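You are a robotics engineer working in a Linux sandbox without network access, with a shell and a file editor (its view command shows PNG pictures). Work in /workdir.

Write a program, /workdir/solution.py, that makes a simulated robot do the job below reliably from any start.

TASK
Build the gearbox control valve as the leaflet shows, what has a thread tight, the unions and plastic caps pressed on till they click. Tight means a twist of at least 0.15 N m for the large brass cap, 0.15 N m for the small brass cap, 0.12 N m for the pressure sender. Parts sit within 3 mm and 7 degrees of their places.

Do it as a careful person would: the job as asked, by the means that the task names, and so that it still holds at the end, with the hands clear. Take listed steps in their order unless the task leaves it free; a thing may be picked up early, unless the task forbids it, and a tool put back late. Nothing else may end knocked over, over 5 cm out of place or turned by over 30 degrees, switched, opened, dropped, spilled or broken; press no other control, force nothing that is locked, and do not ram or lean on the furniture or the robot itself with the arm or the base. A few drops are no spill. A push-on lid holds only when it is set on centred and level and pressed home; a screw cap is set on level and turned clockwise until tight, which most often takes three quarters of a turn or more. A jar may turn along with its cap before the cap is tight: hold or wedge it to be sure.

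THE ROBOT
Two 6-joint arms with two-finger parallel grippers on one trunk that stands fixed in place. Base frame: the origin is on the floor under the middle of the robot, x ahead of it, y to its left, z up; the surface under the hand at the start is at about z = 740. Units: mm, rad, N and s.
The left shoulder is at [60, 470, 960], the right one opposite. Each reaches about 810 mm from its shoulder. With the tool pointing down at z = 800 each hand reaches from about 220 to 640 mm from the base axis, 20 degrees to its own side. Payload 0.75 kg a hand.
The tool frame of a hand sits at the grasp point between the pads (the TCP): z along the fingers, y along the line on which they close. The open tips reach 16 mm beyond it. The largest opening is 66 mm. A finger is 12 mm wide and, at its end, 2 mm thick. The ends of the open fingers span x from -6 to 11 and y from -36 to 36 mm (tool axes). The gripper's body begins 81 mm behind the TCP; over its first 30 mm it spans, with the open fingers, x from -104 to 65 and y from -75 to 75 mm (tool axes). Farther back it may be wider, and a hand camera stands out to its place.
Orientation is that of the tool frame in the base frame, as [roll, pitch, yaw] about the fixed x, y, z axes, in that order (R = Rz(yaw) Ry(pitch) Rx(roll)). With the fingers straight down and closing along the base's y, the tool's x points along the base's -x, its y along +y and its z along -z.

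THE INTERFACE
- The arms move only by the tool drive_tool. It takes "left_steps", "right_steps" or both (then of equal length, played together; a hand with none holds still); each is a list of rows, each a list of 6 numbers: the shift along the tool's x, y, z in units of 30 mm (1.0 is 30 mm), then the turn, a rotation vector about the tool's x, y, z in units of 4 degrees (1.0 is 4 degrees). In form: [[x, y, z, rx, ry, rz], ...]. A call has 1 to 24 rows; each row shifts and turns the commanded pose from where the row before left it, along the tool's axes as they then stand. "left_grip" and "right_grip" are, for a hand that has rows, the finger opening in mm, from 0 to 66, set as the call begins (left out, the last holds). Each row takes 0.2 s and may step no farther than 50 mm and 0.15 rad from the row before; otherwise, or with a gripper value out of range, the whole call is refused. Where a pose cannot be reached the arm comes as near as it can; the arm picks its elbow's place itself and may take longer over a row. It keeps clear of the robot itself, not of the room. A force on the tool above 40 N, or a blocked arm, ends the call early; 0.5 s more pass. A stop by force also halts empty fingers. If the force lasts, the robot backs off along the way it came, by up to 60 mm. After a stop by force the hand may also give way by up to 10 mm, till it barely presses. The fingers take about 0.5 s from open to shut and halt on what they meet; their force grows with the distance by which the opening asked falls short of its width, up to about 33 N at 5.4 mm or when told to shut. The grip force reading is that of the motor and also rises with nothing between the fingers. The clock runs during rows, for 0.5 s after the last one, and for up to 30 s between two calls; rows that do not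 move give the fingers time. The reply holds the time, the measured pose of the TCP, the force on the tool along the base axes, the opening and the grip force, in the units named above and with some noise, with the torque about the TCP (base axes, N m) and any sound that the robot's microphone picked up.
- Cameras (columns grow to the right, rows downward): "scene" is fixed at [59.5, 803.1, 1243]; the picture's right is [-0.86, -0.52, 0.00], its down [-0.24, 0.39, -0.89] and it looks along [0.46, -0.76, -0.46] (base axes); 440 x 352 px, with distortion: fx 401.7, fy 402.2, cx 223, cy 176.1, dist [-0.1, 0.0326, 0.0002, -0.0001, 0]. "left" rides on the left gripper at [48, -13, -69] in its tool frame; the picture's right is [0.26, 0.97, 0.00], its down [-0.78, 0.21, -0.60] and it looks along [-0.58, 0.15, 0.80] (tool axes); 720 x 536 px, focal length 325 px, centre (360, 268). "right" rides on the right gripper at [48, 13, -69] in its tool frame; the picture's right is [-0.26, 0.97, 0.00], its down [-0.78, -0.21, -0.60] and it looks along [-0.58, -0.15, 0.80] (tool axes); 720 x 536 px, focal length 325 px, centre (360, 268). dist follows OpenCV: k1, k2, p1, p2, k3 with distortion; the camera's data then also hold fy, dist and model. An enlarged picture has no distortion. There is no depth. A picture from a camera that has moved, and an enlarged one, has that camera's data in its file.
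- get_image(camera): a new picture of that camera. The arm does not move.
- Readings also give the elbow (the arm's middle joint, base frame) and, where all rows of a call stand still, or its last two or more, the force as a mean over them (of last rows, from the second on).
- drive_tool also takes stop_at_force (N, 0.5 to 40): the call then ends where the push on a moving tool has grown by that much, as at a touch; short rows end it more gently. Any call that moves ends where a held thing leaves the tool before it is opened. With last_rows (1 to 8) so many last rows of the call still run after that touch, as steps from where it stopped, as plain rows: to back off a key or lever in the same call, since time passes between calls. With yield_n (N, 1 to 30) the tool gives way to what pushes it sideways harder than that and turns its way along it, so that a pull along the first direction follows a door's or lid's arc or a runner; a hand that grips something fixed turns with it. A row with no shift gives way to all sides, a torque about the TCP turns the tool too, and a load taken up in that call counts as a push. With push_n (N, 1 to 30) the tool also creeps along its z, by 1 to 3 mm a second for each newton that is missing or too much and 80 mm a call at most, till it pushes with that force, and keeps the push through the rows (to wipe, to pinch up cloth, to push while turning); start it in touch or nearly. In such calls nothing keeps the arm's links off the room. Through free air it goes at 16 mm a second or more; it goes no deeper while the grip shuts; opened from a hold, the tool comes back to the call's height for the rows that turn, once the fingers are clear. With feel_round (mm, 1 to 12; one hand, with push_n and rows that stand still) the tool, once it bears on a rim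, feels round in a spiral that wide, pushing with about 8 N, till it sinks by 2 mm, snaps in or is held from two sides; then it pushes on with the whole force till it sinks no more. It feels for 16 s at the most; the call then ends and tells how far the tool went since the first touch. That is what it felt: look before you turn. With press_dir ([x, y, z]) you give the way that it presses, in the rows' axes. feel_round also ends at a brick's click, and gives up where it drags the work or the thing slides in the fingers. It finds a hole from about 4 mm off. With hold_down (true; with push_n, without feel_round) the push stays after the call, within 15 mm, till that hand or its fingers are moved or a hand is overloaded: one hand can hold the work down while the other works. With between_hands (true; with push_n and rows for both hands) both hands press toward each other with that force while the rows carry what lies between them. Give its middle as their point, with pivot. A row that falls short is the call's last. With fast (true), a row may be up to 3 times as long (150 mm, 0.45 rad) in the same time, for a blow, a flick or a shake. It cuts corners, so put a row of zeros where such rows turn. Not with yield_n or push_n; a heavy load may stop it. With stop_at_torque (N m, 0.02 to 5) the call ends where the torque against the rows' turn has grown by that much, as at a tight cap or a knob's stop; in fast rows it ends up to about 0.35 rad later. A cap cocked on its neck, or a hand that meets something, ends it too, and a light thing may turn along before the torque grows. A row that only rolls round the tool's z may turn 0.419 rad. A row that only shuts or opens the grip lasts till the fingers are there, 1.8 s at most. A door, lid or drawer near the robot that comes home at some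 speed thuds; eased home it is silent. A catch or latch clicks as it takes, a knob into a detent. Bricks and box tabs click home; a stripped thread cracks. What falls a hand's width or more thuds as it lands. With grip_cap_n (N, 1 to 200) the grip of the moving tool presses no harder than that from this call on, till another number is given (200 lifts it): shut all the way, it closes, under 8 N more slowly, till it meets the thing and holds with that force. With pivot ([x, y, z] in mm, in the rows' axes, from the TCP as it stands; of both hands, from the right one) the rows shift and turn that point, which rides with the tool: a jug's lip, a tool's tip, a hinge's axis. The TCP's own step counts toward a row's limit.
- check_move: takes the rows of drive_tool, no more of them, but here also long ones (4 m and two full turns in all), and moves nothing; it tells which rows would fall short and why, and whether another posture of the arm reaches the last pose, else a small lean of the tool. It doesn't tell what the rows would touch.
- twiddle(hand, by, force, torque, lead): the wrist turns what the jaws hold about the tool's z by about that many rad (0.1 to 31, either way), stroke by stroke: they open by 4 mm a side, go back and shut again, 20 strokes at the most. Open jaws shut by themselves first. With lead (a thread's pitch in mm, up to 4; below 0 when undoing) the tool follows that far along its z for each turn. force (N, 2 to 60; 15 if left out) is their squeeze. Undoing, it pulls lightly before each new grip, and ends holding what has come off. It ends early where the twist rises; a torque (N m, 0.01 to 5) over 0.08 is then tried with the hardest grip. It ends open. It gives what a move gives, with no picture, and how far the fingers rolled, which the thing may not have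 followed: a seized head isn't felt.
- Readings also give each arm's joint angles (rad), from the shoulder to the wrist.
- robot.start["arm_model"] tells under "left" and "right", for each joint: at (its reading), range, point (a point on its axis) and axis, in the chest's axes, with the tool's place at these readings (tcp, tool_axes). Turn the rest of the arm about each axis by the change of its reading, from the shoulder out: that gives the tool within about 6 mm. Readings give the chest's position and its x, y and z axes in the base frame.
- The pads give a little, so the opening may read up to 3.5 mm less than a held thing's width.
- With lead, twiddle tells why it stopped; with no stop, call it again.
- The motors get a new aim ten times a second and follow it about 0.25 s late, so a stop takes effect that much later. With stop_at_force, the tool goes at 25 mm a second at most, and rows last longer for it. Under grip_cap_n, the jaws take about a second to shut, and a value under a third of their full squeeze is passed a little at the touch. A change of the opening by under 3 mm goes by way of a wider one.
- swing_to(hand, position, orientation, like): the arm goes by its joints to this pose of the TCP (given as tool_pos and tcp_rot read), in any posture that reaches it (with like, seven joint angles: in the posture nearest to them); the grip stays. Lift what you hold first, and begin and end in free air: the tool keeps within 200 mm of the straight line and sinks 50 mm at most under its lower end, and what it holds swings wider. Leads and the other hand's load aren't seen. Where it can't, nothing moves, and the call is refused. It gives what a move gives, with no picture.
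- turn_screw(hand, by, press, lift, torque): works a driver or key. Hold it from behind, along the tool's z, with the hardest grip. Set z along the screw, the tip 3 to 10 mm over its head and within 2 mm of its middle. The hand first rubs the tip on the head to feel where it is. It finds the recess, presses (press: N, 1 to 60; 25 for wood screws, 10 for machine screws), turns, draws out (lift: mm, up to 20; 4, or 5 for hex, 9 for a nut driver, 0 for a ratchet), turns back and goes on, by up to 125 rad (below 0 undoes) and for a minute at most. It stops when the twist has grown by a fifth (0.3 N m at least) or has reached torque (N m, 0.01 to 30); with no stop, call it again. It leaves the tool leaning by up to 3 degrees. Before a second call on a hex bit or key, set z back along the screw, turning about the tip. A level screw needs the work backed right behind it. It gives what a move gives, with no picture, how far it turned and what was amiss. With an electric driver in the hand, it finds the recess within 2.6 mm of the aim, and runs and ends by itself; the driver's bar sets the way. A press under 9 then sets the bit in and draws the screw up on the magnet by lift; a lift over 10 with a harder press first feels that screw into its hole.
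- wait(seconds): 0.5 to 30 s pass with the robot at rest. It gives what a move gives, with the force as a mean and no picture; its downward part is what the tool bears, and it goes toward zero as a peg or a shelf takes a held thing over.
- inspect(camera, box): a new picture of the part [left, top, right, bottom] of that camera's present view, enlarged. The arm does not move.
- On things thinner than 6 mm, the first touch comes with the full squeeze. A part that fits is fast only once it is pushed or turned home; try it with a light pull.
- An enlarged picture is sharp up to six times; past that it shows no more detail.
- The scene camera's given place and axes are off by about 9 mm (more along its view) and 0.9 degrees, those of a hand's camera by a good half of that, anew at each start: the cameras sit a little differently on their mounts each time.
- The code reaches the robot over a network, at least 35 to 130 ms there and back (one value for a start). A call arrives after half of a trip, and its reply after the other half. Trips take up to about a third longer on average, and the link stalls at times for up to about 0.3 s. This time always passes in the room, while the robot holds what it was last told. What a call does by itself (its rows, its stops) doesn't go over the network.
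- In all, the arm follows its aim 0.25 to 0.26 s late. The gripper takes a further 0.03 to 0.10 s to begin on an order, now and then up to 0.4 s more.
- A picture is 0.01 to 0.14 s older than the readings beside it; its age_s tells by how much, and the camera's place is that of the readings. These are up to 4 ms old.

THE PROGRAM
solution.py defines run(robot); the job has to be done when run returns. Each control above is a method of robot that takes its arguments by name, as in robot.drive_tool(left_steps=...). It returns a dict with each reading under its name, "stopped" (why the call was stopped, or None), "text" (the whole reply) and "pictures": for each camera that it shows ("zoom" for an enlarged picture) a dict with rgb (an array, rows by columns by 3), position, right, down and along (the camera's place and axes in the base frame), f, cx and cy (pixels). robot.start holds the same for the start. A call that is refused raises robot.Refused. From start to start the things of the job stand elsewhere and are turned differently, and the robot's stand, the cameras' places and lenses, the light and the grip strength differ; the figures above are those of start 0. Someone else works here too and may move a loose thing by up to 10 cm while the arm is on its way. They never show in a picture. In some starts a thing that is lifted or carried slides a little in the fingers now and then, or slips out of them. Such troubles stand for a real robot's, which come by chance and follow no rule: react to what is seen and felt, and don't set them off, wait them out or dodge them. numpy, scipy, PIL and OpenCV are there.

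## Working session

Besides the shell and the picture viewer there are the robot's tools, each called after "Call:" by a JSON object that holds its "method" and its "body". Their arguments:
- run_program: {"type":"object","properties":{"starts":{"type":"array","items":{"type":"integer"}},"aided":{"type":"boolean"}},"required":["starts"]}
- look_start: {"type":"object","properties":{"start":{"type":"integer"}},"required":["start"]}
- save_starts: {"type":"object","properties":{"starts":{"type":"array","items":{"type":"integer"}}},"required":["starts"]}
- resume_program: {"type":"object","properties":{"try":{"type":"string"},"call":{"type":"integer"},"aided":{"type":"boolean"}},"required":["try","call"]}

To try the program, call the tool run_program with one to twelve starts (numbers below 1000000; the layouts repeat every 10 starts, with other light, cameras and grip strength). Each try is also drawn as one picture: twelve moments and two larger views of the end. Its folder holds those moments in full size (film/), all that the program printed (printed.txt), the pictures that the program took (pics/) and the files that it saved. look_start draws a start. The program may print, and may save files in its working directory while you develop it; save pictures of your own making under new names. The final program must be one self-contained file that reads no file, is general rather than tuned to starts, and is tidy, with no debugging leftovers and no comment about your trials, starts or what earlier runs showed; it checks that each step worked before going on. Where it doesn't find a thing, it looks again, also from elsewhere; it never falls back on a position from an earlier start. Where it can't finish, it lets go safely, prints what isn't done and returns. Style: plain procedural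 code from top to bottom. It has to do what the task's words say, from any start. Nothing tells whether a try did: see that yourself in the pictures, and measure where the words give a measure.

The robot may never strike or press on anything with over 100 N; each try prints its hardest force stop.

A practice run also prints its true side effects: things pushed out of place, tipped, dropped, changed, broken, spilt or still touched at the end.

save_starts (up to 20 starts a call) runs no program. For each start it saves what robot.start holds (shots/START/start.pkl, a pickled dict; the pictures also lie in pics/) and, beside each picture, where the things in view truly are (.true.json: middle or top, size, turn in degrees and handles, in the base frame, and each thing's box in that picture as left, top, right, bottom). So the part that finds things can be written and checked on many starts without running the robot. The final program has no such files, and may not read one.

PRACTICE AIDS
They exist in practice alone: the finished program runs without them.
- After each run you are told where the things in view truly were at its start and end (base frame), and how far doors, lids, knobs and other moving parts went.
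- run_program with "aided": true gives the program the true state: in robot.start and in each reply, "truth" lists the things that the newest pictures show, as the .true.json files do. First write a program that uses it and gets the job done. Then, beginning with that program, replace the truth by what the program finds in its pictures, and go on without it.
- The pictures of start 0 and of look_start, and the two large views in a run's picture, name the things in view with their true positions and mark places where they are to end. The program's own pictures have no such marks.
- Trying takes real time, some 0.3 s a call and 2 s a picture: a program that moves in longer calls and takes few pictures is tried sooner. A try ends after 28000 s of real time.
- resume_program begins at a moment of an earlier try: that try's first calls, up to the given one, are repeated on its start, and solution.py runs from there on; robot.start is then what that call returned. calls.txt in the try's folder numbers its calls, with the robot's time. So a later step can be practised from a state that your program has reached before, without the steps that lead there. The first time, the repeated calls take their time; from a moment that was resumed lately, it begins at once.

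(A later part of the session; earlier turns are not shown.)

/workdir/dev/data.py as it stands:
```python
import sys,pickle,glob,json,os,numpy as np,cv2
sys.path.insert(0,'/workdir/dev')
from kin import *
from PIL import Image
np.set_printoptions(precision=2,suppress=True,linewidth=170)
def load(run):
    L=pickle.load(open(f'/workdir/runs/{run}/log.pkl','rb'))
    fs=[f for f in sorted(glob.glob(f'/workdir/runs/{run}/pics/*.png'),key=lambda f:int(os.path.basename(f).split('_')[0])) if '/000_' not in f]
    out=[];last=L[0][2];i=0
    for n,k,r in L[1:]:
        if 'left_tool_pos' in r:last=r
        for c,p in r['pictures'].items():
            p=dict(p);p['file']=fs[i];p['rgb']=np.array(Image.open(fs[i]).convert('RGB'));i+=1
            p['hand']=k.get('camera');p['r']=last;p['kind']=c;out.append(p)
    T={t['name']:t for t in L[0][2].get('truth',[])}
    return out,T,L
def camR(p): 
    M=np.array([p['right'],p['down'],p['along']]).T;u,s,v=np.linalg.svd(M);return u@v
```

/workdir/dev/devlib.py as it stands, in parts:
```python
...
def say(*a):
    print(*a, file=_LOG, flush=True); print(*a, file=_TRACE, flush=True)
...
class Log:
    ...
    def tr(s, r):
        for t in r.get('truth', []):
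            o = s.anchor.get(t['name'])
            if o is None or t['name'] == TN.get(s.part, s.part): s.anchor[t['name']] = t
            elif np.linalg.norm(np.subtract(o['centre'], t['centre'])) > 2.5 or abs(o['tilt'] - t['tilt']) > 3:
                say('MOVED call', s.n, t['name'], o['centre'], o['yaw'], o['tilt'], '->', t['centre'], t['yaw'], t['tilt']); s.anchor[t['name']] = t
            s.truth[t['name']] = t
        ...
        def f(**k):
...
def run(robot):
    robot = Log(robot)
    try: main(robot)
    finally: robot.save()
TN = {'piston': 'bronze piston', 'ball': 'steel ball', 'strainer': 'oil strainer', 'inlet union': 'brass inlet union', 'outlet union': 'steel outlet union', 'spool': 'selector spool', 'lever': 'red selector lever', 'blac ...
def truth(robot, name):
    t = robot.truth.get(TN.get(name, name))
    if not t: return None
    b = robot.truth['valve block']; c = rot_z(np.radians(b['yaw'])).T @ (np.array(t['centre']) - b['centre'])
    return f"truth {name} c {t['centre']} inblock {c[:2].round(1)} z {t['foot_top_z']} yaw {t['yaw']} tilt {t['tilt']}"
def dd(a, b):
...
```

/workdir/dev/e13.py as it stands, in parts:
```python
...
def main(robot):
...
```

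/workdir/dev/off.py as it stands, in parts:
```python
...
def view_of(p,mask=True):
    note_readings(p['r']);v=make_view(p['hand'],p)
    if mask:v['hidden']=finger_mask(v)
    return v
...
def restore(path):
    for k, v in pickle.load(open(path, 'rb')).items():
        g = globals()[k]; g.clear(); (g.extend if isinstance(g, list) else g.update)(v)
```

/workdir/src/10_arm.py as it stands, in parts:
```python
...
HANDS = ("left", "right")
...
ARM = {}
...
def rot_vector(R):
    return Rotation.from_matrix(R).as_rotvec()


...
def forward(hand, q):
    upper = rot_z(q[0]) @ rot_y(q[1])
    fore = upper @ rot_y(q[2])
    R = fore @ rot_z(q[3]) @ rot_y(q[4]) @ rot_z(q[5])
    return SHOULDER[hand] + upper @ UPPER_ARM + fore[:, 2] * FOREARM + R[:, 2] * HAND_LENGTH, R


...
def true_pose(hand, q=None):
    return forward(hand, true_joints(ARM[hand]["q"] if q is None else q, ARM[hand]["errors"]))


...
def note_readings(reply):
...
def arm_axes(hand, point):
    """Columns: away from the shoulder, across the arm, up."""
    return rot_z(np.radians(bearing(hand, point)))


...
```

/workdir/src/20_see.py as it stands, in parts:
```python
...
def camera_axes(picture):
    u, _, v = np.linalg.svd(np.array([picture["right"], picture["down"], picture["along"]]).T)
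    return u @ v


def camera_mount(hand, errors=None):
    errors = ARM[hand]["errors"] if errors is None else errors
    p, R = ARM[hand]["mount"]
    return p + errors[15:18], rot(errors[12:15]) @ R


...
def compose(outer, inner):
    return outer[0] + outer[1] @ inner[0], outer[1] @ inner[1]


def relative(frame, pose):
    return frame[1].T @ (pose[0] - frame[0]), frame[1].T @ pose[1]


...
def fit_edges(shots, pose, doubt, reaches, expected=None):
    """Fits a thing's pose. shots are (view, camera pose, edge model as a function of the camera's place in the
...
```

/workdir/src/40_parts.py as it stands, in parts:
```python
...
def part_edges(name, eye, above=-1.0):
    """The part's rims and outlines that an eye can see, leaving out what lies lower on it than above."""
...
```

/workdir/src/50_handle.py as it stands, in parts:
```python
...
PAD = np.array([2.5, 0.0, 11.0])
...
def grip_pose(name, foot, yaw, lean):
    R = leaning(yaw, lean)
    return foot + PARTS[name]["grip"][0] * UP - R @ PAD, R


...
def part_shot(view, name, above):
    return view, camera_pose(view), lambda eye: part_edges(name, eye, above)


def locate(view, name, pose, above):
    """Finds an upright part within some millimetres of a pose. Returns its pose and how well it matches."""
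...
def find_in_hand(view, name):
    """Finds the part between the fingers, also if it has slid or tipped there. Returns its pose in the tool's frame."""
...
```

```bash
cd /workdir; python3 - <<'E'
s=open('/workdir/dev/devlib.py').read()
s=s.replace("abs(o['tilt'] - t['tilt']) > 3","abs(o.get('tilt', 0) - t.get('tilt', 0)) > 3").replace("o['centre'], o['yaw'], o['tilt'], '->', t['centre'], t['yaw'], t['tilt']","o['centre'], o.get('yaw'), o.get('tilt'), '->', t['centre'], t.get('yaw'), t.get('tilt')")
s=s.replace("""z {t['foot_top_z']} yaw {t['yaw']} tilt {t['tilt']}""","""z {t.get('foot_top_z')} yaw {t.get('yaw')} tilt {t.get('tilt')}""")
s=s.replace('''    try: main(robot)
    finally''','''    try: main(robot)
    except Exception:
        import traceback; say(traceback.format_exc()); print('EXCEPTION, see dev.txt')
    finally''')
open('/workdir/dev/devlib.py','w').write(s)
E
sed 's/truth [a-z ]* c /T /; s/inblock/ib/' runs/021_start17/dev.txt | cut -c1-200
```

```text
CHECKPOINT survey call 46 time 130.7
== piston 46 130.7 cpu 56 wall 282
  left plan 0 26 -21 -38 0
  seen [-0.21  2.66 -0.61  0.26 -0.01 -0.77] 0.81 T [632.0, 254.0, 769.0] ib [-217.    56.4] z [758.0, 780.0] yaw -84.0 tilt 0
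  seen twice [-0.15 -0.53  0.68  0.12  0.03 -1.09] 0.79
  shut t 144.7 p [ 1.99 -0.8  -0.5 ] [-0.36 -0.31 -0.15] F [-0.67, -0.19, 3.52] T [0.12, 0.22, 0.01] w 18.4 33.2 
  in hand [ 0.28  0.9  -0.25 -0.08 -0.3  -0.01] 0.8 121 slid [ 0.33  0.97 -0.16  0.34 -0.77  0.02] 0.85 130
  carried T [582.0, 66.0, 830.0] ib [-23.8  33. ] z [819.0, 841.0] yaw -101.0 tilt 0 stretch 584
  block seen [-0.03  0.16 -0.2   0.03 -0.03 -0.03] 0.97 145 1
  enter from [ 0.04 -0.41 -0.89] to [ 0.48 -0.46 -4.82] 4
  slid, left 0.3 [-0.54  0.15]
  block seen [ 0.21  0.1  -0.48  0.01 -0.02  0.02] 0.98 164 1
  seat 23.5 0.45 at end 0.09 T [572.0, 70.0, 770.0] ib [-26.4  22.5] z [759.0, 781.0] yaw -101.0 tilt 0
  done T [572.0, 70.0, 770.0] ib [-26.4  22.5] z [759.0, 781.0] yaw -101.0 tilt 0
CHECKPOINT piston call 77 time 165.7
== ball 77 165.7 cpu 58 wall 345
  left plan 0 34 -57 -41 0
  seen [ 1.    2.37 -0.38 -0.   -0.    3.63] 0.98 T [501.0, 240.0, 772.0] ib [-184.9  -71.4] z [765.0, 779.0] yaw -84.0 tilt 0
  seen twice [-0.7  -0.46  0.79 -0.   -0.    8.37] 0.89
  shut t 178.9 p [ 1.83 -2.57  0.25] [-0.31 -0.53 -0.05] F [-3.0, 1.88, 4.95] T [0.04, 0.06, -0.14] w 12.3 33.0 
  in hand [ 1.41  0.7   1.03 -0.03  0.06  0.  ] 0.75 18 slid [  4.7    1.49   0.64   3.97 -15.53  -0.09] 1.0 23
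  carried T [574.0, 10.0, 821.0] ib [32.7 32.9] z [812.0, 829.0] yaw -68.0 tilt 10 stretch 585
  block seen [-0.04  0.35 -0.06  0.1  -0.03 -0.01] 0.95 122 1
  enter from [0.32 0.23 1.9 ] to [0.32 0.23 1.9 ] -2.3
  slid, left -1.9 [-1.06  0.56]
  block seen [-0.04 -0.18 -0.31  0.11 -0.01  0.03] 0.98 127 1
  seat 26.5 0.41 at end 0.05 T [566.0, 16.0, 774.0] ib [27.9 24.1] z [765.0, 783.0] yaw -68.0 tilt 21
  done T [566.0, 16.0, 774.0] ib [27.9 24.1] z [765.0, 783.0] yaw -68.0 tilt 21
CHECKPOINT ball call 105 time 198.3
== yellow spring 105 198.3 cpu 59 wall 406
  left plan 0 26 -17 -37 0
  seen [-1.41  1.23 -0.09 -0.   -0.1   3.15] 0.81 T [559.0, 313.0, 761.0] ib [-265.2  -24.1] z [744.0, 778.0] yaw -86.0 tilt 0
  seen twice [ 0.   -0.13  0.18  0.01 -0.05  2.23] 0.75
  shut t 210.9 p [ 1.09 -0.74  0.59] [-0.01 -0.46  0.43] F [-1.44, 1.2, 2.47] T [0.03, 0.19, 0.01] w 17.7 32.9 
  in hand [ 0.7   2.1  -1.38  0.39 -0.15 -0.03] 0.69 84 slid [ 0.74  2.21 -1.43  0.56 -0.16  0.01] 0.7 85
  carried T [580.0, 67.0, 834.0] ib [-24.5  30.9] z [816.0, 851.0] yaw -107.0 tilt 1 stretch 583
  block seen [-0.11 -0.32 -0.14  0.02 -0.05 -0.06] 0.98 143 1
  enter from [ 0.36 -0.7  -0.22] to [ 1.6   0.13 -3.58] 4
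  slid, left 0.6 [ 0.52 -0.23]
  block seen [ 0.25  0.1  -0.35 -0.04 -0.05 -0.01] 0.99 129 1
  seat 1.0 0.6 at end 0.6 T [572.0, 70.0, 798.0] ib [-26.4  22.5] z [781.0, 815.0] yaw -111.0 tilt 0
  done T [572.0, 70.0, 798.0] ib [-26.4  22.5] z [781.0, 815.0] yaw -111.0 tilt 0
CHECKPOINT yellow_spring call 142 time 239.6
== green spring 142 239.6 cpu 60 wall 474
  left plan 0 34 -44 -41 0
  seen [-1.81  1.11 -0.16  0.08  0.12 -6.1 ] 0.69 T [565.0, 248.0, 761.0] ib [-201.7   -9.2] z [744.0, 778.0] yaw -83.0 tilt 0
  seen twice [ 0.44  0.52 -0.5   0.03  0.03  2.85] 0.67
  shut t 250.8 p [-0.73 -0.39  0.68] [-0.14 -0.08 -0.17] F [-2.22, -0.34, 2.58] T [0.05, -0.06, 0.01] w 11.8 33.1 
  in hand [ 1.45  2.23 -0.73 -0.13 -0.77 -0.01] 0.52 50 slid [ 1.21  1.78  0.21  1.7  -2.89 -0.07] 0.62 60
  carried T [574.0, 11.0, 836.0] ib [31.8 32.7] z [819.0, 854.0] yaw -82.0 tilt 1 stretch 584
  block seen [-0.46 -0.26  0.2  -0.02  0.09  0.12] 0.97 92 1
  enter from [ 1.17 -0.24 -0.04] to [ 1.3  -0.5  -1.56] 4
  in hand [ 0.91  0.83 -0.82 -0.16 -0.13  0.  ] 0.57 55 slid [ 0.71  0.51 -1.2  -6.12  7.02  0.07] 0.53 55
  carried T [571.0, 11.0, 838.0] ib [32.2 29.8] z [821.0, 855.0] yaw -82.0 tilt 1 stretch 583
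  block seen [ 0.17  0.15  0.48  0.01  0.06 -0.  ] 0.96 92 1
  enter from [-0.56  0.05 -1.07] to [ 1.    0.04 -2.11] 4
  slid, left 16.4 [-0.45  0.54]
  block seen [-0.08  0.07  0.11 -0.03 -0.03 -0.05] 1.0 66 1
  seat -11.5 0.41 at end 0.11 T [606.0, -52.0, 747.0] ib [89.7 73.2] z [739.0, 755.0] yaw -76.0 tilt 90
```

```bash
cd /workdir && sed -n '/== green/,$p' runs/021_start17/trace.txt | grep "sink\|enter" | cut -c1-150; ls runs/021_start17/pics | sort -n | grep png | tail -8 | tr '\n' ' '; grep -h "enter from\|slid, left\|in hand\|seat\|==" runs/021_start1[389]/dev.txt | sed 's/truth [a-z ]* c /T /; s/inblock/ib/' | cut -c1-150
```

```text
    sink [ 1.46 -1.23  2.79] push 0.1 0.5 [ -1.   3. -21.  -5.  16.   2.] [ 0.39  0.78 -0.04]
    sink [ 1.6  -1.24  2.81] push 0.1 0.7 [-1. -8. -1. -5. -3.  2.] [ 0.38  0.77 -0.05]
    sink [ 1.58 -1.04  2.53] push 1.1 4.5 [ -1.  -5. -13.  -3.   4.   2.] [ 0.64  0.92 -0.06]
    sink [ 1.57 -0.9   2.44] push 2.4 4.8 [ -1. -14.  -4.  -3. -11.   2.] [ 0.65  0.92 -0.06]
    sink [ 1.49 -0.65  2.42] push 4.0 5.5 [ -0. -18.  -7.  -2. -15.   0.] [0.64 0.95 0.03]
    sink [ 1.3  -0.5   2.44] push 4.0 5.4 [ -0. -15. -15.  -2.  -6.   0.] [0.79 1.13 0.06]
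  enter from [ 1.17 -0.24 -0.04] to [ 1.3  -0.5  -1.56] 4
    sink [ 0.62 -0.08  1.85] push 0.1 2.5 [ -0. -11.  11.   2. -13.  -3.] [-0.3  -0.32  0.09]
    sink [ 0.91 -0.08  1.86] push 0.1 4.4 [-0. -7. -1.  2. -3. -3.] [-0.34 -0.36  0.09]
    sink [ 0.99 -0.08  1.87] push 1.1 5.5 [ -0. -10.  -1.   2.  -8.  -3.] [-0.38 -0.4   0.09]
    sink [1.09 0.   1.77] push 2.4 8.7 [ -0. -13.  -3.   2. -13.  -3.] [-0.41 -0.44  0.09]
    sink [ 1.05 -0.    1.89] push 4.0 7.9 [  0. -17.  -8.   1. -16.  -3.] [-0.46 -0.34  0.15]
    sink [1.   0.04 1.89] push 4.0 6.9 [  0. -17.  -7.   0. -17.  -3.] [-0.47 -0.33  0.16]
  enter from [-0.56  0.05 -1.07] to [ 1.    0.04 -2.11] 4
    sink [ 0.52  0.05 16.39] push 0.1 4.0 [ 0. -9.  1. -1. -2. -1.] [-0.53 -0.49  0.07]
    sink [ 0.63  0.07 16.38] push 1.1 6.0 [  0. -11.  -1.  -0.  -5.  -1.] [-0.56 -0.52  0.07]
    sink [ 0.81  0.07 16.41] push 2.4 6.7 [  0. -15.  -4.   0. -11.  -1.] [-0.61 -0.57  0.07]
    sink [ 0.68  0.1  16.38] push 4.0 7.4 [  0. -18.  -8.   1. -14.  -2.] [-0.59 -0.51  0.14]
    sink [ 0.42  0.03 16.37] push 4.0 6.6 [  0. -19.  -7.   1. -13.  -2.] [-0.54 -0.45  0.13]
169_left.png 170_scene.png 172_left.png 175_left.png 187_left.png 201_left.png 222_left.png 223_scene.png == piston 46 135.2 cpu 59 wall 329
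  in hand [-0.19  0.34  0.01  0.23 -0.17 -0.  ] 0.86 142 slid [-0.16  0.31  0.08  0.31 -0.27 -0.  ] 0.86 142
  enter from [-1.27 -0.13 -0.34] to [ 0.19 -0.61 -4.69] 4
  slid, left 0.2 [-0.05 -0.1 ]
  seat 25.0 0.66 at end 0.25 T [507.0, 132.0, 770.0] ib [-26.   21.3] z [759.0, 781.0] yaw -128.0 tilt 0
== ball 75 167.7 cpu 61 wall 393
== piston 46 129.7 cpu 56 wall 318
  in hand [ 0.36  0.33  0.02  0.95 -0.05 -0.09] 0.27 42 slid [ 0.52  3.27 -0.86  0.97 -0.79  0.02] 0.88 136
  enter from [ 0.23  0.27 -0.91] to [ 1.09  0.51 -1.47] 4
  in hand [-0.    0.   -0.03 -0.09  0.03  0.  ] 0.86 134 slid [-0.02 -0.02 -0.13 -0.56  0.18  0.02] 0.86 133
  enter from [-0.56  0.67 -0.43] to [ 1.31  0.49 -1.88] 4
  in hand [-0.01  0.01 -0.01 -0.01  0.02 -0.  ] 0.85 132 slid [ 0.03  0.34 -0.14  0.53 -0.1  -0.02] 0.87 136
  enter from [ 0.53 -0.09 -0.83] to [ 1.7   0.79 -3.92] 4
  slid, left 0.3 [-0.53  0.43]
  seat 23.0 0.42 at end 0.09 T [609.0, 110.0, 770.0] ib [-25.8  22.5] z [759.0, 781.0] yaw -106.0 tilt 0
== ball 103 190.9 cpu 60 wall 440
== piston 46 137.2 cpu 61 wall 333
  in hand [ 0.23 -0.46  1.28  0.64 -0.56 -0.03] 0.43 70 slid [ 0.57  2.11 -0.77  0.26  0.   -0.01] 0.86 136
  enter from [-0.48  0.54  0.41] to [-0.07  0.14 -0.09] 4
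  in hand [ 0.05  0.13 -0.15  0.02 -0.06  0.  ] 0.87 138 slid [ 0.06  0.25 -0.4  -0.23  0.1  -0.03] 0.89 141
  enter from [-1.63 -0.13  0.62] to [ 2.07  0.48 -1.14] 4
  in hand [-0.11 -0.2   0.04 -0.75  0.33  0.  ] 0.84 133 slid [-0.17 -0.27 -0.09 -1.3   0.66 -0.02] 0.86 137
  enter from [ 0.59 -0.39 -0.22] to [ 2.13  0.25 -4.73] 4
  slid, left 0.2 [-0.9   0.53]
  seat 24.5 0.49 at end 0.23 T [585.0, 144.0, 770.0] ib [-26.6  22. ] z [759.0, 781.0] yaw -101.0 tilt 0
== ball 116 208.9 cpu 65 wall 472
  in hand [ 0.25 -0.41 -0.01  0.02  0.01  0.  ] 0.39 9 slid [-0.52  0.03  1.03 -7.58 23.05  0.1 ] 1.0 24
  enter from [-0.37 -0.45  3.02] to [-0.37 -0.45  3.02] -2.5
  slid, left -1.0 [-0.92  0.54]
  seat 31.0 0.23 at end 0.03 T [595.0, 91.0, 774.0] ib [27.3 22.6] z [766.0, 782.0] yaw -62.0 tilt 10
== yellow spring 145 242.7 cpu 66 wall 529
```

```bash
cd /workdir && for s in 18 19; do sed -n '/== piston/,/enter from/p' runs/021_start$s/dev.txt | sed 's/truth [a-z ]* c /T /; s/inblock/ib/' | cut -c1-160; done; cat > dev/an11.py <<'E'
import sys; sys.path.insert(0,'/workdir/dev')
from off import *
for s in (13,17,18,19):
    run=f'021_start{s}'; P,T,L=load(run); restore(f'/workdir/runs/{run}/ck_survey.pkl')
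    t0=L[46][2].get('time') or L[45][2]['time']
    V=[p for p in P if p['kind']=='left' and p['r']['time']>t0][:3]
    print(s,'f',V[0]['f'],V[0]['cx'],V[0]['cy'],[p.get('age_s') for p in V],'mount err',ARM['left']['errors'][15:],np.degrees(ARM['left']['errors'][12:15]))
    tp=np.array([*T['bronze piston']['centre'][:2],758.]),np.eye(3); A=arm_axes('left',tp[0])
    for p in V[:2]:
        v=view_of(p); f=fit_edges([part_shot(v,'piston',0)],locate(v,'piston',tp,0)[0],[5,5,5,.003,.003,.1],(4,3,2,2))
        print('  single view',A.T@(f[0][0]-tp[0]),round(f[1],2),'in tool',relative(true_pose('left'),f[0])[0])
    v=view_of(V[2]); g=grip_pose('piston',np.zeros(3),-30,np.degrees(np.arccos(-true_pose('left')[1][2,2]))); ARM['left']['held']=relative(g,(np.zeros(3),np.eye(3)))
    print('  nominal',ARM['left']['held'][0]); h=find_in_hand(v,'piston'); print('  in tool',h[0])
E
python3 dev/an11.py
```

```text
== piston 46 129.7 cpu 56 wall 318
  left plan 0 26 -18 -34 0
  seen [ 0.49  3.1  -0.43  0.29  0.13 -2.54] 0.83 T [572.0, 307.0, 769.0] ib [-212.1  -51.4] z [758.0, 780.0] yaw -92.0 tilt 0
  seen twice [-0.02 -0.29  0.45  0.14  0.08 -1.72] 0.83
  shut t 140.4 p [ 1.51 -0.93  0.89] [-0.06 -0.22 -0.05] F [1.32, -0.27, 2.95] T [0.11, 0.15, 0.03] w 18.4 32.5 
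  in hand [ 0.36  0.33  0.02  0.95 -0.05 -0.09] 0.27 42 slid [ 0.52  3.27 -0.86  0.97 -0.79  0.02] 0.88 136
  carried T [619.0, 102.0, 830.0] ib [-19.8  33.8] z [819.0, 842.0] yaw -107.0 tilt 0 stretch 585
  block seen [ 0.12 -0.2  -0.05  0.09 -0.02 -0.06] 0.95 134 1
  enter from [ 0.23  0.27 -0.91] to [ 1.09  0.51 -1.47] 4
== piston 46 137.2 cpu 61 wall 333
  left plan 0 14 -18 -32 0
  seen [ 0.07  1.7  -0.34  0.19  0.04 -4.28] 0.83 T [592.0, 302.0, 769.0] ib [-181.    56.3] z [758.0, 780.0] yaw -85.0 tilt 0
  seen twice [-0.12 -0.45  0.88  0.12 -0.08  2.08] 0.82
  shut t 148.1 p [ 1.52 -0.3   0.09] [-0.06 -0.13  0.08] F [1.08, 0.4, 5.32] T [0.08, 0.24, -0.02] w 18.4 31.7 
  in hand [ 0.23 -0.46  1.28  0.64 -0.56 -0.03] 0.43 70 slid [ 0.57  2.11 -0.77  0.26  0.   -0.01] 0.86 136
  carried T [595.0, 136.0, 826.0] ib [-17.   30.4] z [814.0, 837.0] yaw -99.0 tilt 0 stretch 587
  block seen [ 0.1  -0.4   0.07  0.02 -0.17 -0.11] 0.94 145 1
  enter from [-0.48  0.54  0.41] to [-0.07  0.14 -0.09] 4
13 f 325.2 360.0 268.0 [0.022, 0.019, 0.022] mount err [ 1.42 -1.1   3.15] [ 0.42 -0.08 -0.24]
  single view [ 0.91 -3.81 -1.56] 0.73 in tool [ 8.25 -0.8  67.65]
  single view [ 0.86 -4.1  -0.86] 0.81 in tool [ 6.8   0.03 36.5 ]
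  nominal [ 5.07  0.   27.81]
  in hand [-1.08  0.99 -0.25 -0.08 -0.42 -0.05] 0.85 141 slid [-1.23  1.02 -0.   -0.26 -0.57 -0.  ] 0.86 141
  in tool [ 6.52  0.32 27.84]
17 f 325.2 360.0 268.0 [0.112, 0.119, 0.135] mount err [2.52 1.06 1.29] [-0.4  -0.32  0.09]
  single view [ 9.38  3.1  -0.74] 0.8 in tool [22.8   2.19 60.  ]
  single view [ 9.47  3.07 -0.44] 0.82 in tool [12.16  0.95 33.79]
  nominal [ 9.94 -0.   26.28]
  in hand [-0.9   0.83  0.12 -0.07 -0.04  0.  ] 0.82 127 slid [-0.98  0.84  0.25 -0.29 -0.25  0.01] 0.84 129
  in tool [10.97  0.27 25.65]
18 f 325.2 360.0 268.0 [0.028, 0.035, 0.04] mount err [ 2.64  1.48 -2.84] [-0.12  0.07 -0.4 ]
  single view [ 2.05 -3.65 -1.41] 0.82 in tool [24.32  0.88 63.55]
  single view [ 2.02 -3.72 -0.86] 0.85 in tool [12.65 -0.01 34.02]
  nominal [ 9.94 -0.   26.28]
  in hand [ 1.08 -0.34 -1.67 -0.29 -0.3  -0.02] 0.85 129 slid [ 1.2  -0.41 -1.59 -0.74 -0.84  0.05] 0.86 132
  in tool [ 9.68  0.25 28.27]
19 f 325.2 360.0 268.0 [0.041, 0.019, 0.021] mount err [ 3.39  2.58 -4.65] [-0.13  0.27  0.28]
  single view [ 0.88 -2.79 -1.68] 0.82 in tool [13.43 -1.   62.39]
  single view [ 1.   -2.71 -1.2 ] 0.86 in tool [ 8.35 -0.21 35.5 ]
  nominal [ 6.54  0.   27.51]
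  in hand [ 0.53 -0.05 -0.85 -0.01 -0.16 -0.  ] 0.88 139 slid [ 0.57 -0.07 -0.87 -0.03 -0.24 -0.  ] 0.87 138
  in tool [ 6.28  0.22 28.45]
```

```bash
cd /workdir && cat > dev/an12.py <<'E'
import sys; sys.path.insert(0,'/workdir/dev')
from off import *
import off
off.say=lambda *a:None
for s in (13,17,18,19):
    run=f'021_start{s}'; P,T,L=load(run); restore(f'/workdir/runs/{run}/ck_survey.pkl')
    t0=L[46][2].get('time') or L[45][2]['time']
    V=[p for p in P if p['kind']=='left' and p['r']['time']>t0][:3]
    tp=np.array([*T['bronze piston']['centre'][:2],758.]),np.eye(3); A=arm_axes('left',tp[0])
    v=view_of(V[1]); f=fit_edges([part_shot(v,'piston',0)],locate(v,'piston',tp,0)[0],[5,5,5,.003,.003,.1],(4,3,2,2))[0]
    print(s,'near view: q pic - q reply',(v['q']-ARM['left']['q'])*1000, A.T@(true_pose('left',v['q'])[0]-true_pose('left')[0]))
    i0=[i for i,(n,k,r) in enumerate(L) if r is V[1]['r']][0]
    for i in range(i0,i0+12):
        n,k,r=L[i]
        if n!='drive_tool': continue
        note_readings(r); p,R=true_pose('left')
        print('   ',i,len(k['left_steps']),k.get('left_grip'),A.T@(p+R@PAD-f[0]),'q',(ARM['left']['q']-v['q'])*1000,r['left_wrist_force'])
        if k.get('left_grip')==0: pred=relative((p,R),f); break
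    v=view_of(V[2]); ARM['left']['held']=pred
    h=fit_edges([(v,camera_mount('left'),lambda eye:part_edges('piston',eye))],find_in_hand(v,'piston'),[5,5,5,.003,.003,.1],(3,2,2))[0]
    print('  predicted',pred[0],'in hand',h[0],'diff (arm axes)',A.T@R@(h[0]-pred[0]))
E
python3 dev/an12.py
```

```text
13 near view: q pic - q reply [-0.05  0.12 -0.3   1.32 -0.21 -0.8 ] [0.13 0.18 0.03]
    50 3 None [ 0.77 -0.04 25.85] q [ 0.05 -0.12  0.3  -1.32  0.21  0.8 ] [-4.1, 2.4, 2.1]
    52 1 None [ 1.81  0.08 25.12] q [ 0.27  1.4   0.62 -1.28 -6.61  0.8 ] [-0.2, -0.4, 2.6]
    53 1 None [ 2.16  0.39 23.95] q [  0.79   3.4    1.36  -1.11 -11.21   0.89] [1.3, -0.6, 2.2]
    54 1 None [ 1.59  0.23 21.4 ] q [  0.52   6.15   5.71  -1.2  -18.28   0.8 ] [0.5, 0.4, 2.3]
    55 1 None [ 1.45  0.21 20.63] q [  0.49   6.71   7.62  -1.22 -21.39   0.77] [1.4, 0.0, 2.4]
    56 1 None [ 1.12  0.12 17.89] q [  0.34  12.09   7.33  -1.27 -24.05   0.72] [0.3, -0.4, 2.7]
    57 4 0.0 [ 1.86  0.21 16.98] q [  2.05  12.27  11.14  -6.31 -34.25   4.15] [2.1, -1.4, 8.2]
  predicted [ 6.85 -0.16 27.51] in hand [ 6.54  0.3  27.74] diff (arm axes) [ 0.34  0.46 -0.18]
17 near view: q pic - q reply [ 0.64  1.14 -0.65  0.77 -1.25  0.45] [ 0.24  0.49 -0.36]
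    50 3 None [-1.16 -1.   24.73] q [-0.64 -1.14  0.65 -0.77  1.25 -0.45] [-6.6, 2.7, 2.1]
    52 1 None [-0.54 -0.82 23.31] q [-0.38  2.14  0.37 -0.71 -4.58 -0.45] [-6.3, 2.4, 2.5]
    53 1 None [-0.45 -0.11 20.92] q [ 0.77  7.64 -2.22 -0.71 -5.79 -0.2 ] [-7.2, 2.8, 1.0]
    54 1 None [ 0.01 -0.   20.44] q [ 0.94  9.24 -3.03 -0.68 -8.31 -0.2 ] [-6.3, 3.0, 2.3]
    55 1 None [ 1.26 -0.11 20.44] q [  0.79  10.06  -2.25  -0.79 -16.97  -0.32] [-1.7, -0.1, 1.4]
    56 1 None [ 1.66  0.29 18.97] q [  1.52  13.19  -2.29  -1.29 -22.04   1.38] [0.1, 0.1, 2.8]
    57 1 None [ 1.5   0.08 18.2 ] q [  2.12  13.3    0.9   -6.1  -26.85   4.71] [0.6, -0.9, 2.4]
    58 4 0.0 [ 1.38 -0.22 17.12] q [  3.04  15.1    1.28 -13.36 -28.6   11.36] [-1.2, -1.1, 5.2]
  predicted [11.35  0.29 25.72] in hand [11.07  0.27 25.52] diff (arm axes) [ 0.16 -0.02  0.3 ]
18 near view: q pic - q reply [-0.28 -2.2   3.53 -0.2  -0.79 -1.13] [-0.82 -0.16  0.14]
    50 3 None [-0.84 -0.03 25.14] q [ 0.28  2.2  -3.53  0.2   0.79  1.13] [-1.0, -0.1, 2.1]
    52 1 None [-0.99  0.47 23.1 ] q [ 0.74  6.55 -3.6   3.26 -2.38 -1.75] [-1.4, 0.5, 1.7]
    53 1 None [-0.97  0.69 21.22] q [ 0.54 10.41 -2.58  7.18 -8.19 -5.78] [0.1, 0.8, 1.7]
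    54 1 None [-0.82  0.09 18.62] q [ -1.03  16.48  -3.21  10.37 -13.52 -10.66] [0.1, 0.0, 2.9]
    55 4 0.0 [ 0.68 -0.51 18.69] q [ -1.04  17.48  -1.75   3.24 -25.43  -8.81] [1.4, 0.5, 4.4]
  predicted [11.38  0.5  27.46] in hand [ 9.42  0.26 28.6 ] diff (arm axes) [ 2.25 -0.26 -0.16]
19 near view: q pic - q reply [-0.04 -0.61  3.56 -0.88 -2.54  0.87] [-0.63 -0.15 -0.64]
    50 3 None [-0.18  0.21 25.18] q [ 0.04  0.61 -3.56  0.88  2.54 -0.87] [-0.1, -0.3, 2.1]
    52 1 None [ 0.01  0.16 23.32] q [-0.04  4.29 -3.56  0.86 -1.58 -0.87] [0.3, 0.6, 3.0]
    53 1 None [ 0.16  0.26 21.84] q [ 0.13  6.81 -2.6   0.91 -6.22 -0.82] [1.1, -0.6, 2.2]
    54 1 None [ 0.04  0.28 18.74] q [  0.17  11.27   0.84   0.88 -15.57  -0.51] [1.5, 0.3, 2.3]
    55 4 0.0 [ 0.34 -0.   18.48] q [ -0.3   11.48   1.88   0.8  -19.06  -2.59] [0.8, 0.4, 6.7]
  predicted [ 7.35  0.01 28.83] in hand [ 6.11  0.21 28.59] diff (arm axes) [1.14 0.2  0.54]
```

```bash
cd /workdir && cat > dev/an13.py <<'E'
import sys; sys.path.insert(0,'/workdir/dev')
from off import *
for s in (18,19):
    run=f'021_start{s}'; P,T,L=load(run); restore(f'/workdir/runs/{run}/ck_survey.pkl')
    V=[p for p in P if p['kind']=='left']
    print({k:V[-1][k] for k in ('position','right','along')})
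    for p in V[-12:]:
        note_readings(p['r']); q0=ARM['left']['q'].copy(); c=compose(forward('left',q0),ARM['left']['mount']); A=arm_axes('left',c[0])
        i=[i for i,(n,k,r) in enumerate(L) if r is p['r']][0]
        rest=sum(1 for row in L[i][1]['left_steps'] if not any(row))
        print(i,'rest',rest,'dt %.2f'%(float(str(L[i+1][2].get('taken','0')).split()[0])-p['r']['time']) if 0 else L[i+1][2].get('taken'),p['r']['time'],'pos',A.T@(p['position']-c[0]),'rot mrad',A.T@rot_vector(camera_axes(p)@c[1].T)*1000)
E
python3 dev/an13.py
```

```text
{'position': array([374.4, 362.7, 852.8]), 'right': array([ 0.71,  0.7 , -0.1 ]), 'along': array([ 0.62, -0.68, -0.39])}
19 rest 2  41.0 pos [-0.39 -0.59  0.  ] rot mrad [-1.14 -0.33  0.07]
21 rest 2  45.8 pos [-1.06 -0.58  0.18] rot mrad [-0.22 -0.8   0.05]
23 rest 2  50.1 pos [-1.32  0.11  0.05] rot mrad [-0.79 -0.05 -0.79]
25 rest 2  58.0 pos [ 0.12  0.16 -0.13] rot mrad [ 0.09  0.86 -0.65]
27 rest 2  64.5 pos [-0.52 -0.15  0.11] rot mrad [ 0.05 -0.43 -0.49]
47 rest 2  133.3 pos [-0.96 -0.39 -0.4 ] rot mrad [-0.5   0.61  0.86]
50 rest 1  136.3 pos [-0.8  -0.22  0.18] rot mrad [-0.65  0.4   0.86]
58 rest 2  146.8 pos [-0.79 -0.71  0.07] rot mrad [ 0.54 -1.   -0.11]
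71 rest 2  160.2 pos [-0.84 -0.57  0.08] rot mrad [-0.81 -0.77  0.14]
85 rest 2  174.5 pos [-0.83 -1.03  0.  ] rot mrad [ 0.21 -0.49 -0.99]
101 rest 2  190.9 pos [-0.72 -0.5   0.27] rot mrad [-0.31  0.13 -0.11]
104 rest 2  196.1 pos [-1.68 -0.33 -0.1 ] rot mrad [-0.17 -0.45  0.56]
{'position': array([515. , 140.2, 855.9]), 'right': array([ 0.43,  0.89, -0.18]), 'along': array([ 0.89, -0.45, -0.08])}
25 rest 2  59.9 pos [ 0.34 -0.4  -0.25] rot mrad [0.35 0.11 0.09]
27 rest 2  66.7 pos [-0.44 -0.29 -0.76] rot mrad [ 0.58  0.49 -1.36]
47 rest 2  140.9 pos [-0.85 -0.18 -0.52] rot mrad [-0.73  0.49 -0.36]
50 rest 1  143.8 pos [-0.62 -0.1  -0.62] rot mrad [-0.58  0.23 -0.43]
58 rest 2  154.0 pos [-0.96 -0.24 -0.58] rot mrad [-1.47  1.49 -0.35]
77 rest 2  172.0 pos [-1.06 -0.11 -0.74] rot mrad [ 0.34  0.92 -0.87]
99 rest 2  193.0 pos [-1.1  -0.18 -0.27] rot mrad [-0.2   0.78 -1.21]
114 rest 2  208.9 pos [-0.96  0.05 -0.28] rot mrad [-0.59  1.07 -1.38]
117 rest 2  213.7 pos [-1.24  0.57 -0.71] rot mrad [-0.29  1.11 -0.84]
120 rest 1  216.5 pos [-1.22  0.5  -0.53] rot mrad [-0.1   0.45 -0.81]
129 rest 2  228.7 pos [-0.89 -0.13 -0.32] rot mrad [-0.87  0.58  0.27]
143 rest 2  242.7 pos [-0.66 -0.04 -0.86] rot mrad [ 0.22  0.46 -0.97]
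```

```bash
cd /workdir && cat > dev/an14.py <<'E'
import sys; sys.path.insert(0,'/workdir/dev')
from off import *
import glob
for run in ('021_start13','021_start17','021_start18','021_start19','020_start0','020_start4','020_start8'):
    L=pickle.load(open(f'/workdir/runs/{run}/log.pkl','rb')); restore(f'/workdir/runs/{run}/ck_survey.pkl')
    for h in HANDS:
        M=[];M2=[];last=None
        for n,k,r in L:
            if 'left_tool_pos' in r: last=r
            if h in r['pictures']:
                p=r['pictures'][h]; note_readings(last)
                m=relative(forward(h,ARM[h]['q']),(p['position'],camera_axes(p))); M.append(np.r_[m[0],1000*rot_vector(m[1].T@ARM[h]['mount'][1])])
                m=relative((np.array(last[h+'_tool_pos']),Rotation.from_euler('xyz',last[h+'_tcp_rot']).as_matrix()),(p['position'],camera_axes(p))); M2.append(m[0])
        M=np.array(M); print(run,h,len(M),'used',ARM[h]['mount'][0],'start',M[0],'mean',M[1:].mean(0),'sd',M[1:].std(0)[:4], 'by read pose',np.mean(M2[1:],0),np.std(M2[1:],0))
E
python3 dev/an14.py
```

```text
021_start13 left 17 used [ 46.95 -13.22 -69.1 ] start [ 46.81 -13.45 -69.02  -0.1    0.79   0.5 ] mean [ 47.03 -12.84 -68.79   0.31  -0.19  -0.75] sd [0.17 0.37 0.23 0.53] by read pose [ 47.03 -12.8  -68.8 ] [0.19 0.4  0.22]
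021_start13 right 11 used [ 48.68  12.23 -69.38] start [ 48.67  12.16 -69.24   0.12   0.66  -0.07] mean [ 48.71  12.71 -69.8   -0.97  -0.43   0.21] sd [0.17 0.35 0.27 0.53] by read pose [ 48.7   12.68 -69.79] [0.21 0.36 0.31]
021_start17 left 30 used [ 47.08 -12.75 -69.05] start [ 47.2  -12.77 -69.15  -0.71  -0.5    0.09] mean [ 47.2  -12.42 -68.84   0.26  -0.37  -0.56] sd [0.17 0.26 0.17 0.44] by read pose [ 47.14 -12.39 -68.86] [0.18 0.27 0.18]
021_start17 right 11 used [ 48.25  11.96 -69.34] start [ 48.36  11.98 -69.16  -0.6    1.06   0.38] mean [ 48.52  12.35 -69.65  -1.11  -0.15   0.85] sd [0.12 0.24 0.14 0.52] by read pose [ 48.49  12.32 -69.64] [0.12 0.24 0.16]
021_start18 left 20 used [ 48.19 -11.72 -69.04] start [ 48.16 -11.77 -69.01  -0.5    0.57  -1.21] mean [ 48.79 -12.28 -69.38   0.25   0.21   0.17] sd [0.27 0.38 0.23 0.59] by read pose [ 48.76 -12.24 -69.41] [0.28 0.43 0.22]
021_start18 right 11 used [ 46.55  12.82 -69.3 ] start [ 46.5   12.9  -69.25  -0.73  -0.04  -0.23] mean [ 46.88  12.29 -69.05  -0.67   0.     0.83] sd [0.18 0.33 0.24 0.53] by read pose [ 46.86  12.25 -69.07] [0.21 0.33 0.24]
021_start19 left 23 used [ 46.93 -11.26 -69.24] start [ 46.76 -11.27 -69.05  -0.09   0.34  -0.35] mean [ 47.89 -11.47 -69.01  -0.62   0.55  -0.12] sd [0.36 0.16 0.21 0.44] by read pose [ 47.83 -11.44 -69.05] [0.35 0.16 0.23]
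021_start19 right 11 used [ 47.18  11.76 -69.57] start [ 47.41  11.64 -69.46  -0.8    0.96   0.64] mean [ 47.77  11.34 -69.35   0.01  -0.31  -0.23] sd [0.37 0.16 0.25 0.67] by read pose [ 47.75  11.32 -69.37] [0.38 0.2  0.27]
020_start0 left 68 used [ 48.09 -13.57 -69.19] start [ 48.07 -13.53 -69.14   0.02   0.09  -0.8 ] mean [ 47.65 -13.4  -69.08   0.28  -0.13  -0.85] sd [0.35 0.19 0.25 0.66] by read pose [ 47.61 -13.36 -69.11] [0.36 0.21 0.26]
020_start0 right 17 used [ 48.14  13.4  -69.33] start [ 48.18  13.39 -69.2   -0.86  -0.16   0.46] mean [ 47.96  13.49 -69.37  -1.03  -0.57   0.18] sd [0.26 0.16 0.19 0.6 ] by read pose [ 47.92  13.48 -69.39] [0.26 0.19 0.19]
020_start4 left 85 used [ 48.28 -13.64 -69.05] start [ 48.44 -13.5  -69.04  -0.33   0.44  -0.33] mean [ 47.8  -13.64 -68.95  -0.36   0.61  -0.38] sd [0.37 0.17 0.21 0.49] by read pose [ 47.77 -13.61 -68.97] [0.39 0.17 0.21]
020_start4 right 26 used [ 48.21  13.44 -69.76] start [ 48.4   13.41 -69.65  -0.13  -0.19   1.25] mean [ 47.84  13.75 -69.32   0.09   0.01   0.4 ] sd [0.3  0.14 0.16 0.53] by read pose [ 47.82  13.72 -69.35] [0.31 0.16 0.18]
020_start8 left 76 used [ 48.7  -11.69 -69.03] start [ 48.68 -11.92 -68.92  -1.09  -0.01  -1.18] mean [ 49.08 -12.56 -69.49  -0.24   0.8   -0.32] sd [0.22 0.5  0.18 0.45] by read pose [ 49.06 -12.53 -69.52] [0.23 0.51 0.19]
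020_start8 right 17 used [ 46.51  13.27 -69.43] start [ 46.7   13.32 -69.41  -0.76  -0.22   0.47] mean [ 46.6   12.35 -69.1   -0.16   0.56   0.58] sd [0.17 0.41 0.29 0.37] by read pose [ 46.55  12.35 -69.15] [0.16 0.46 0.32]
```

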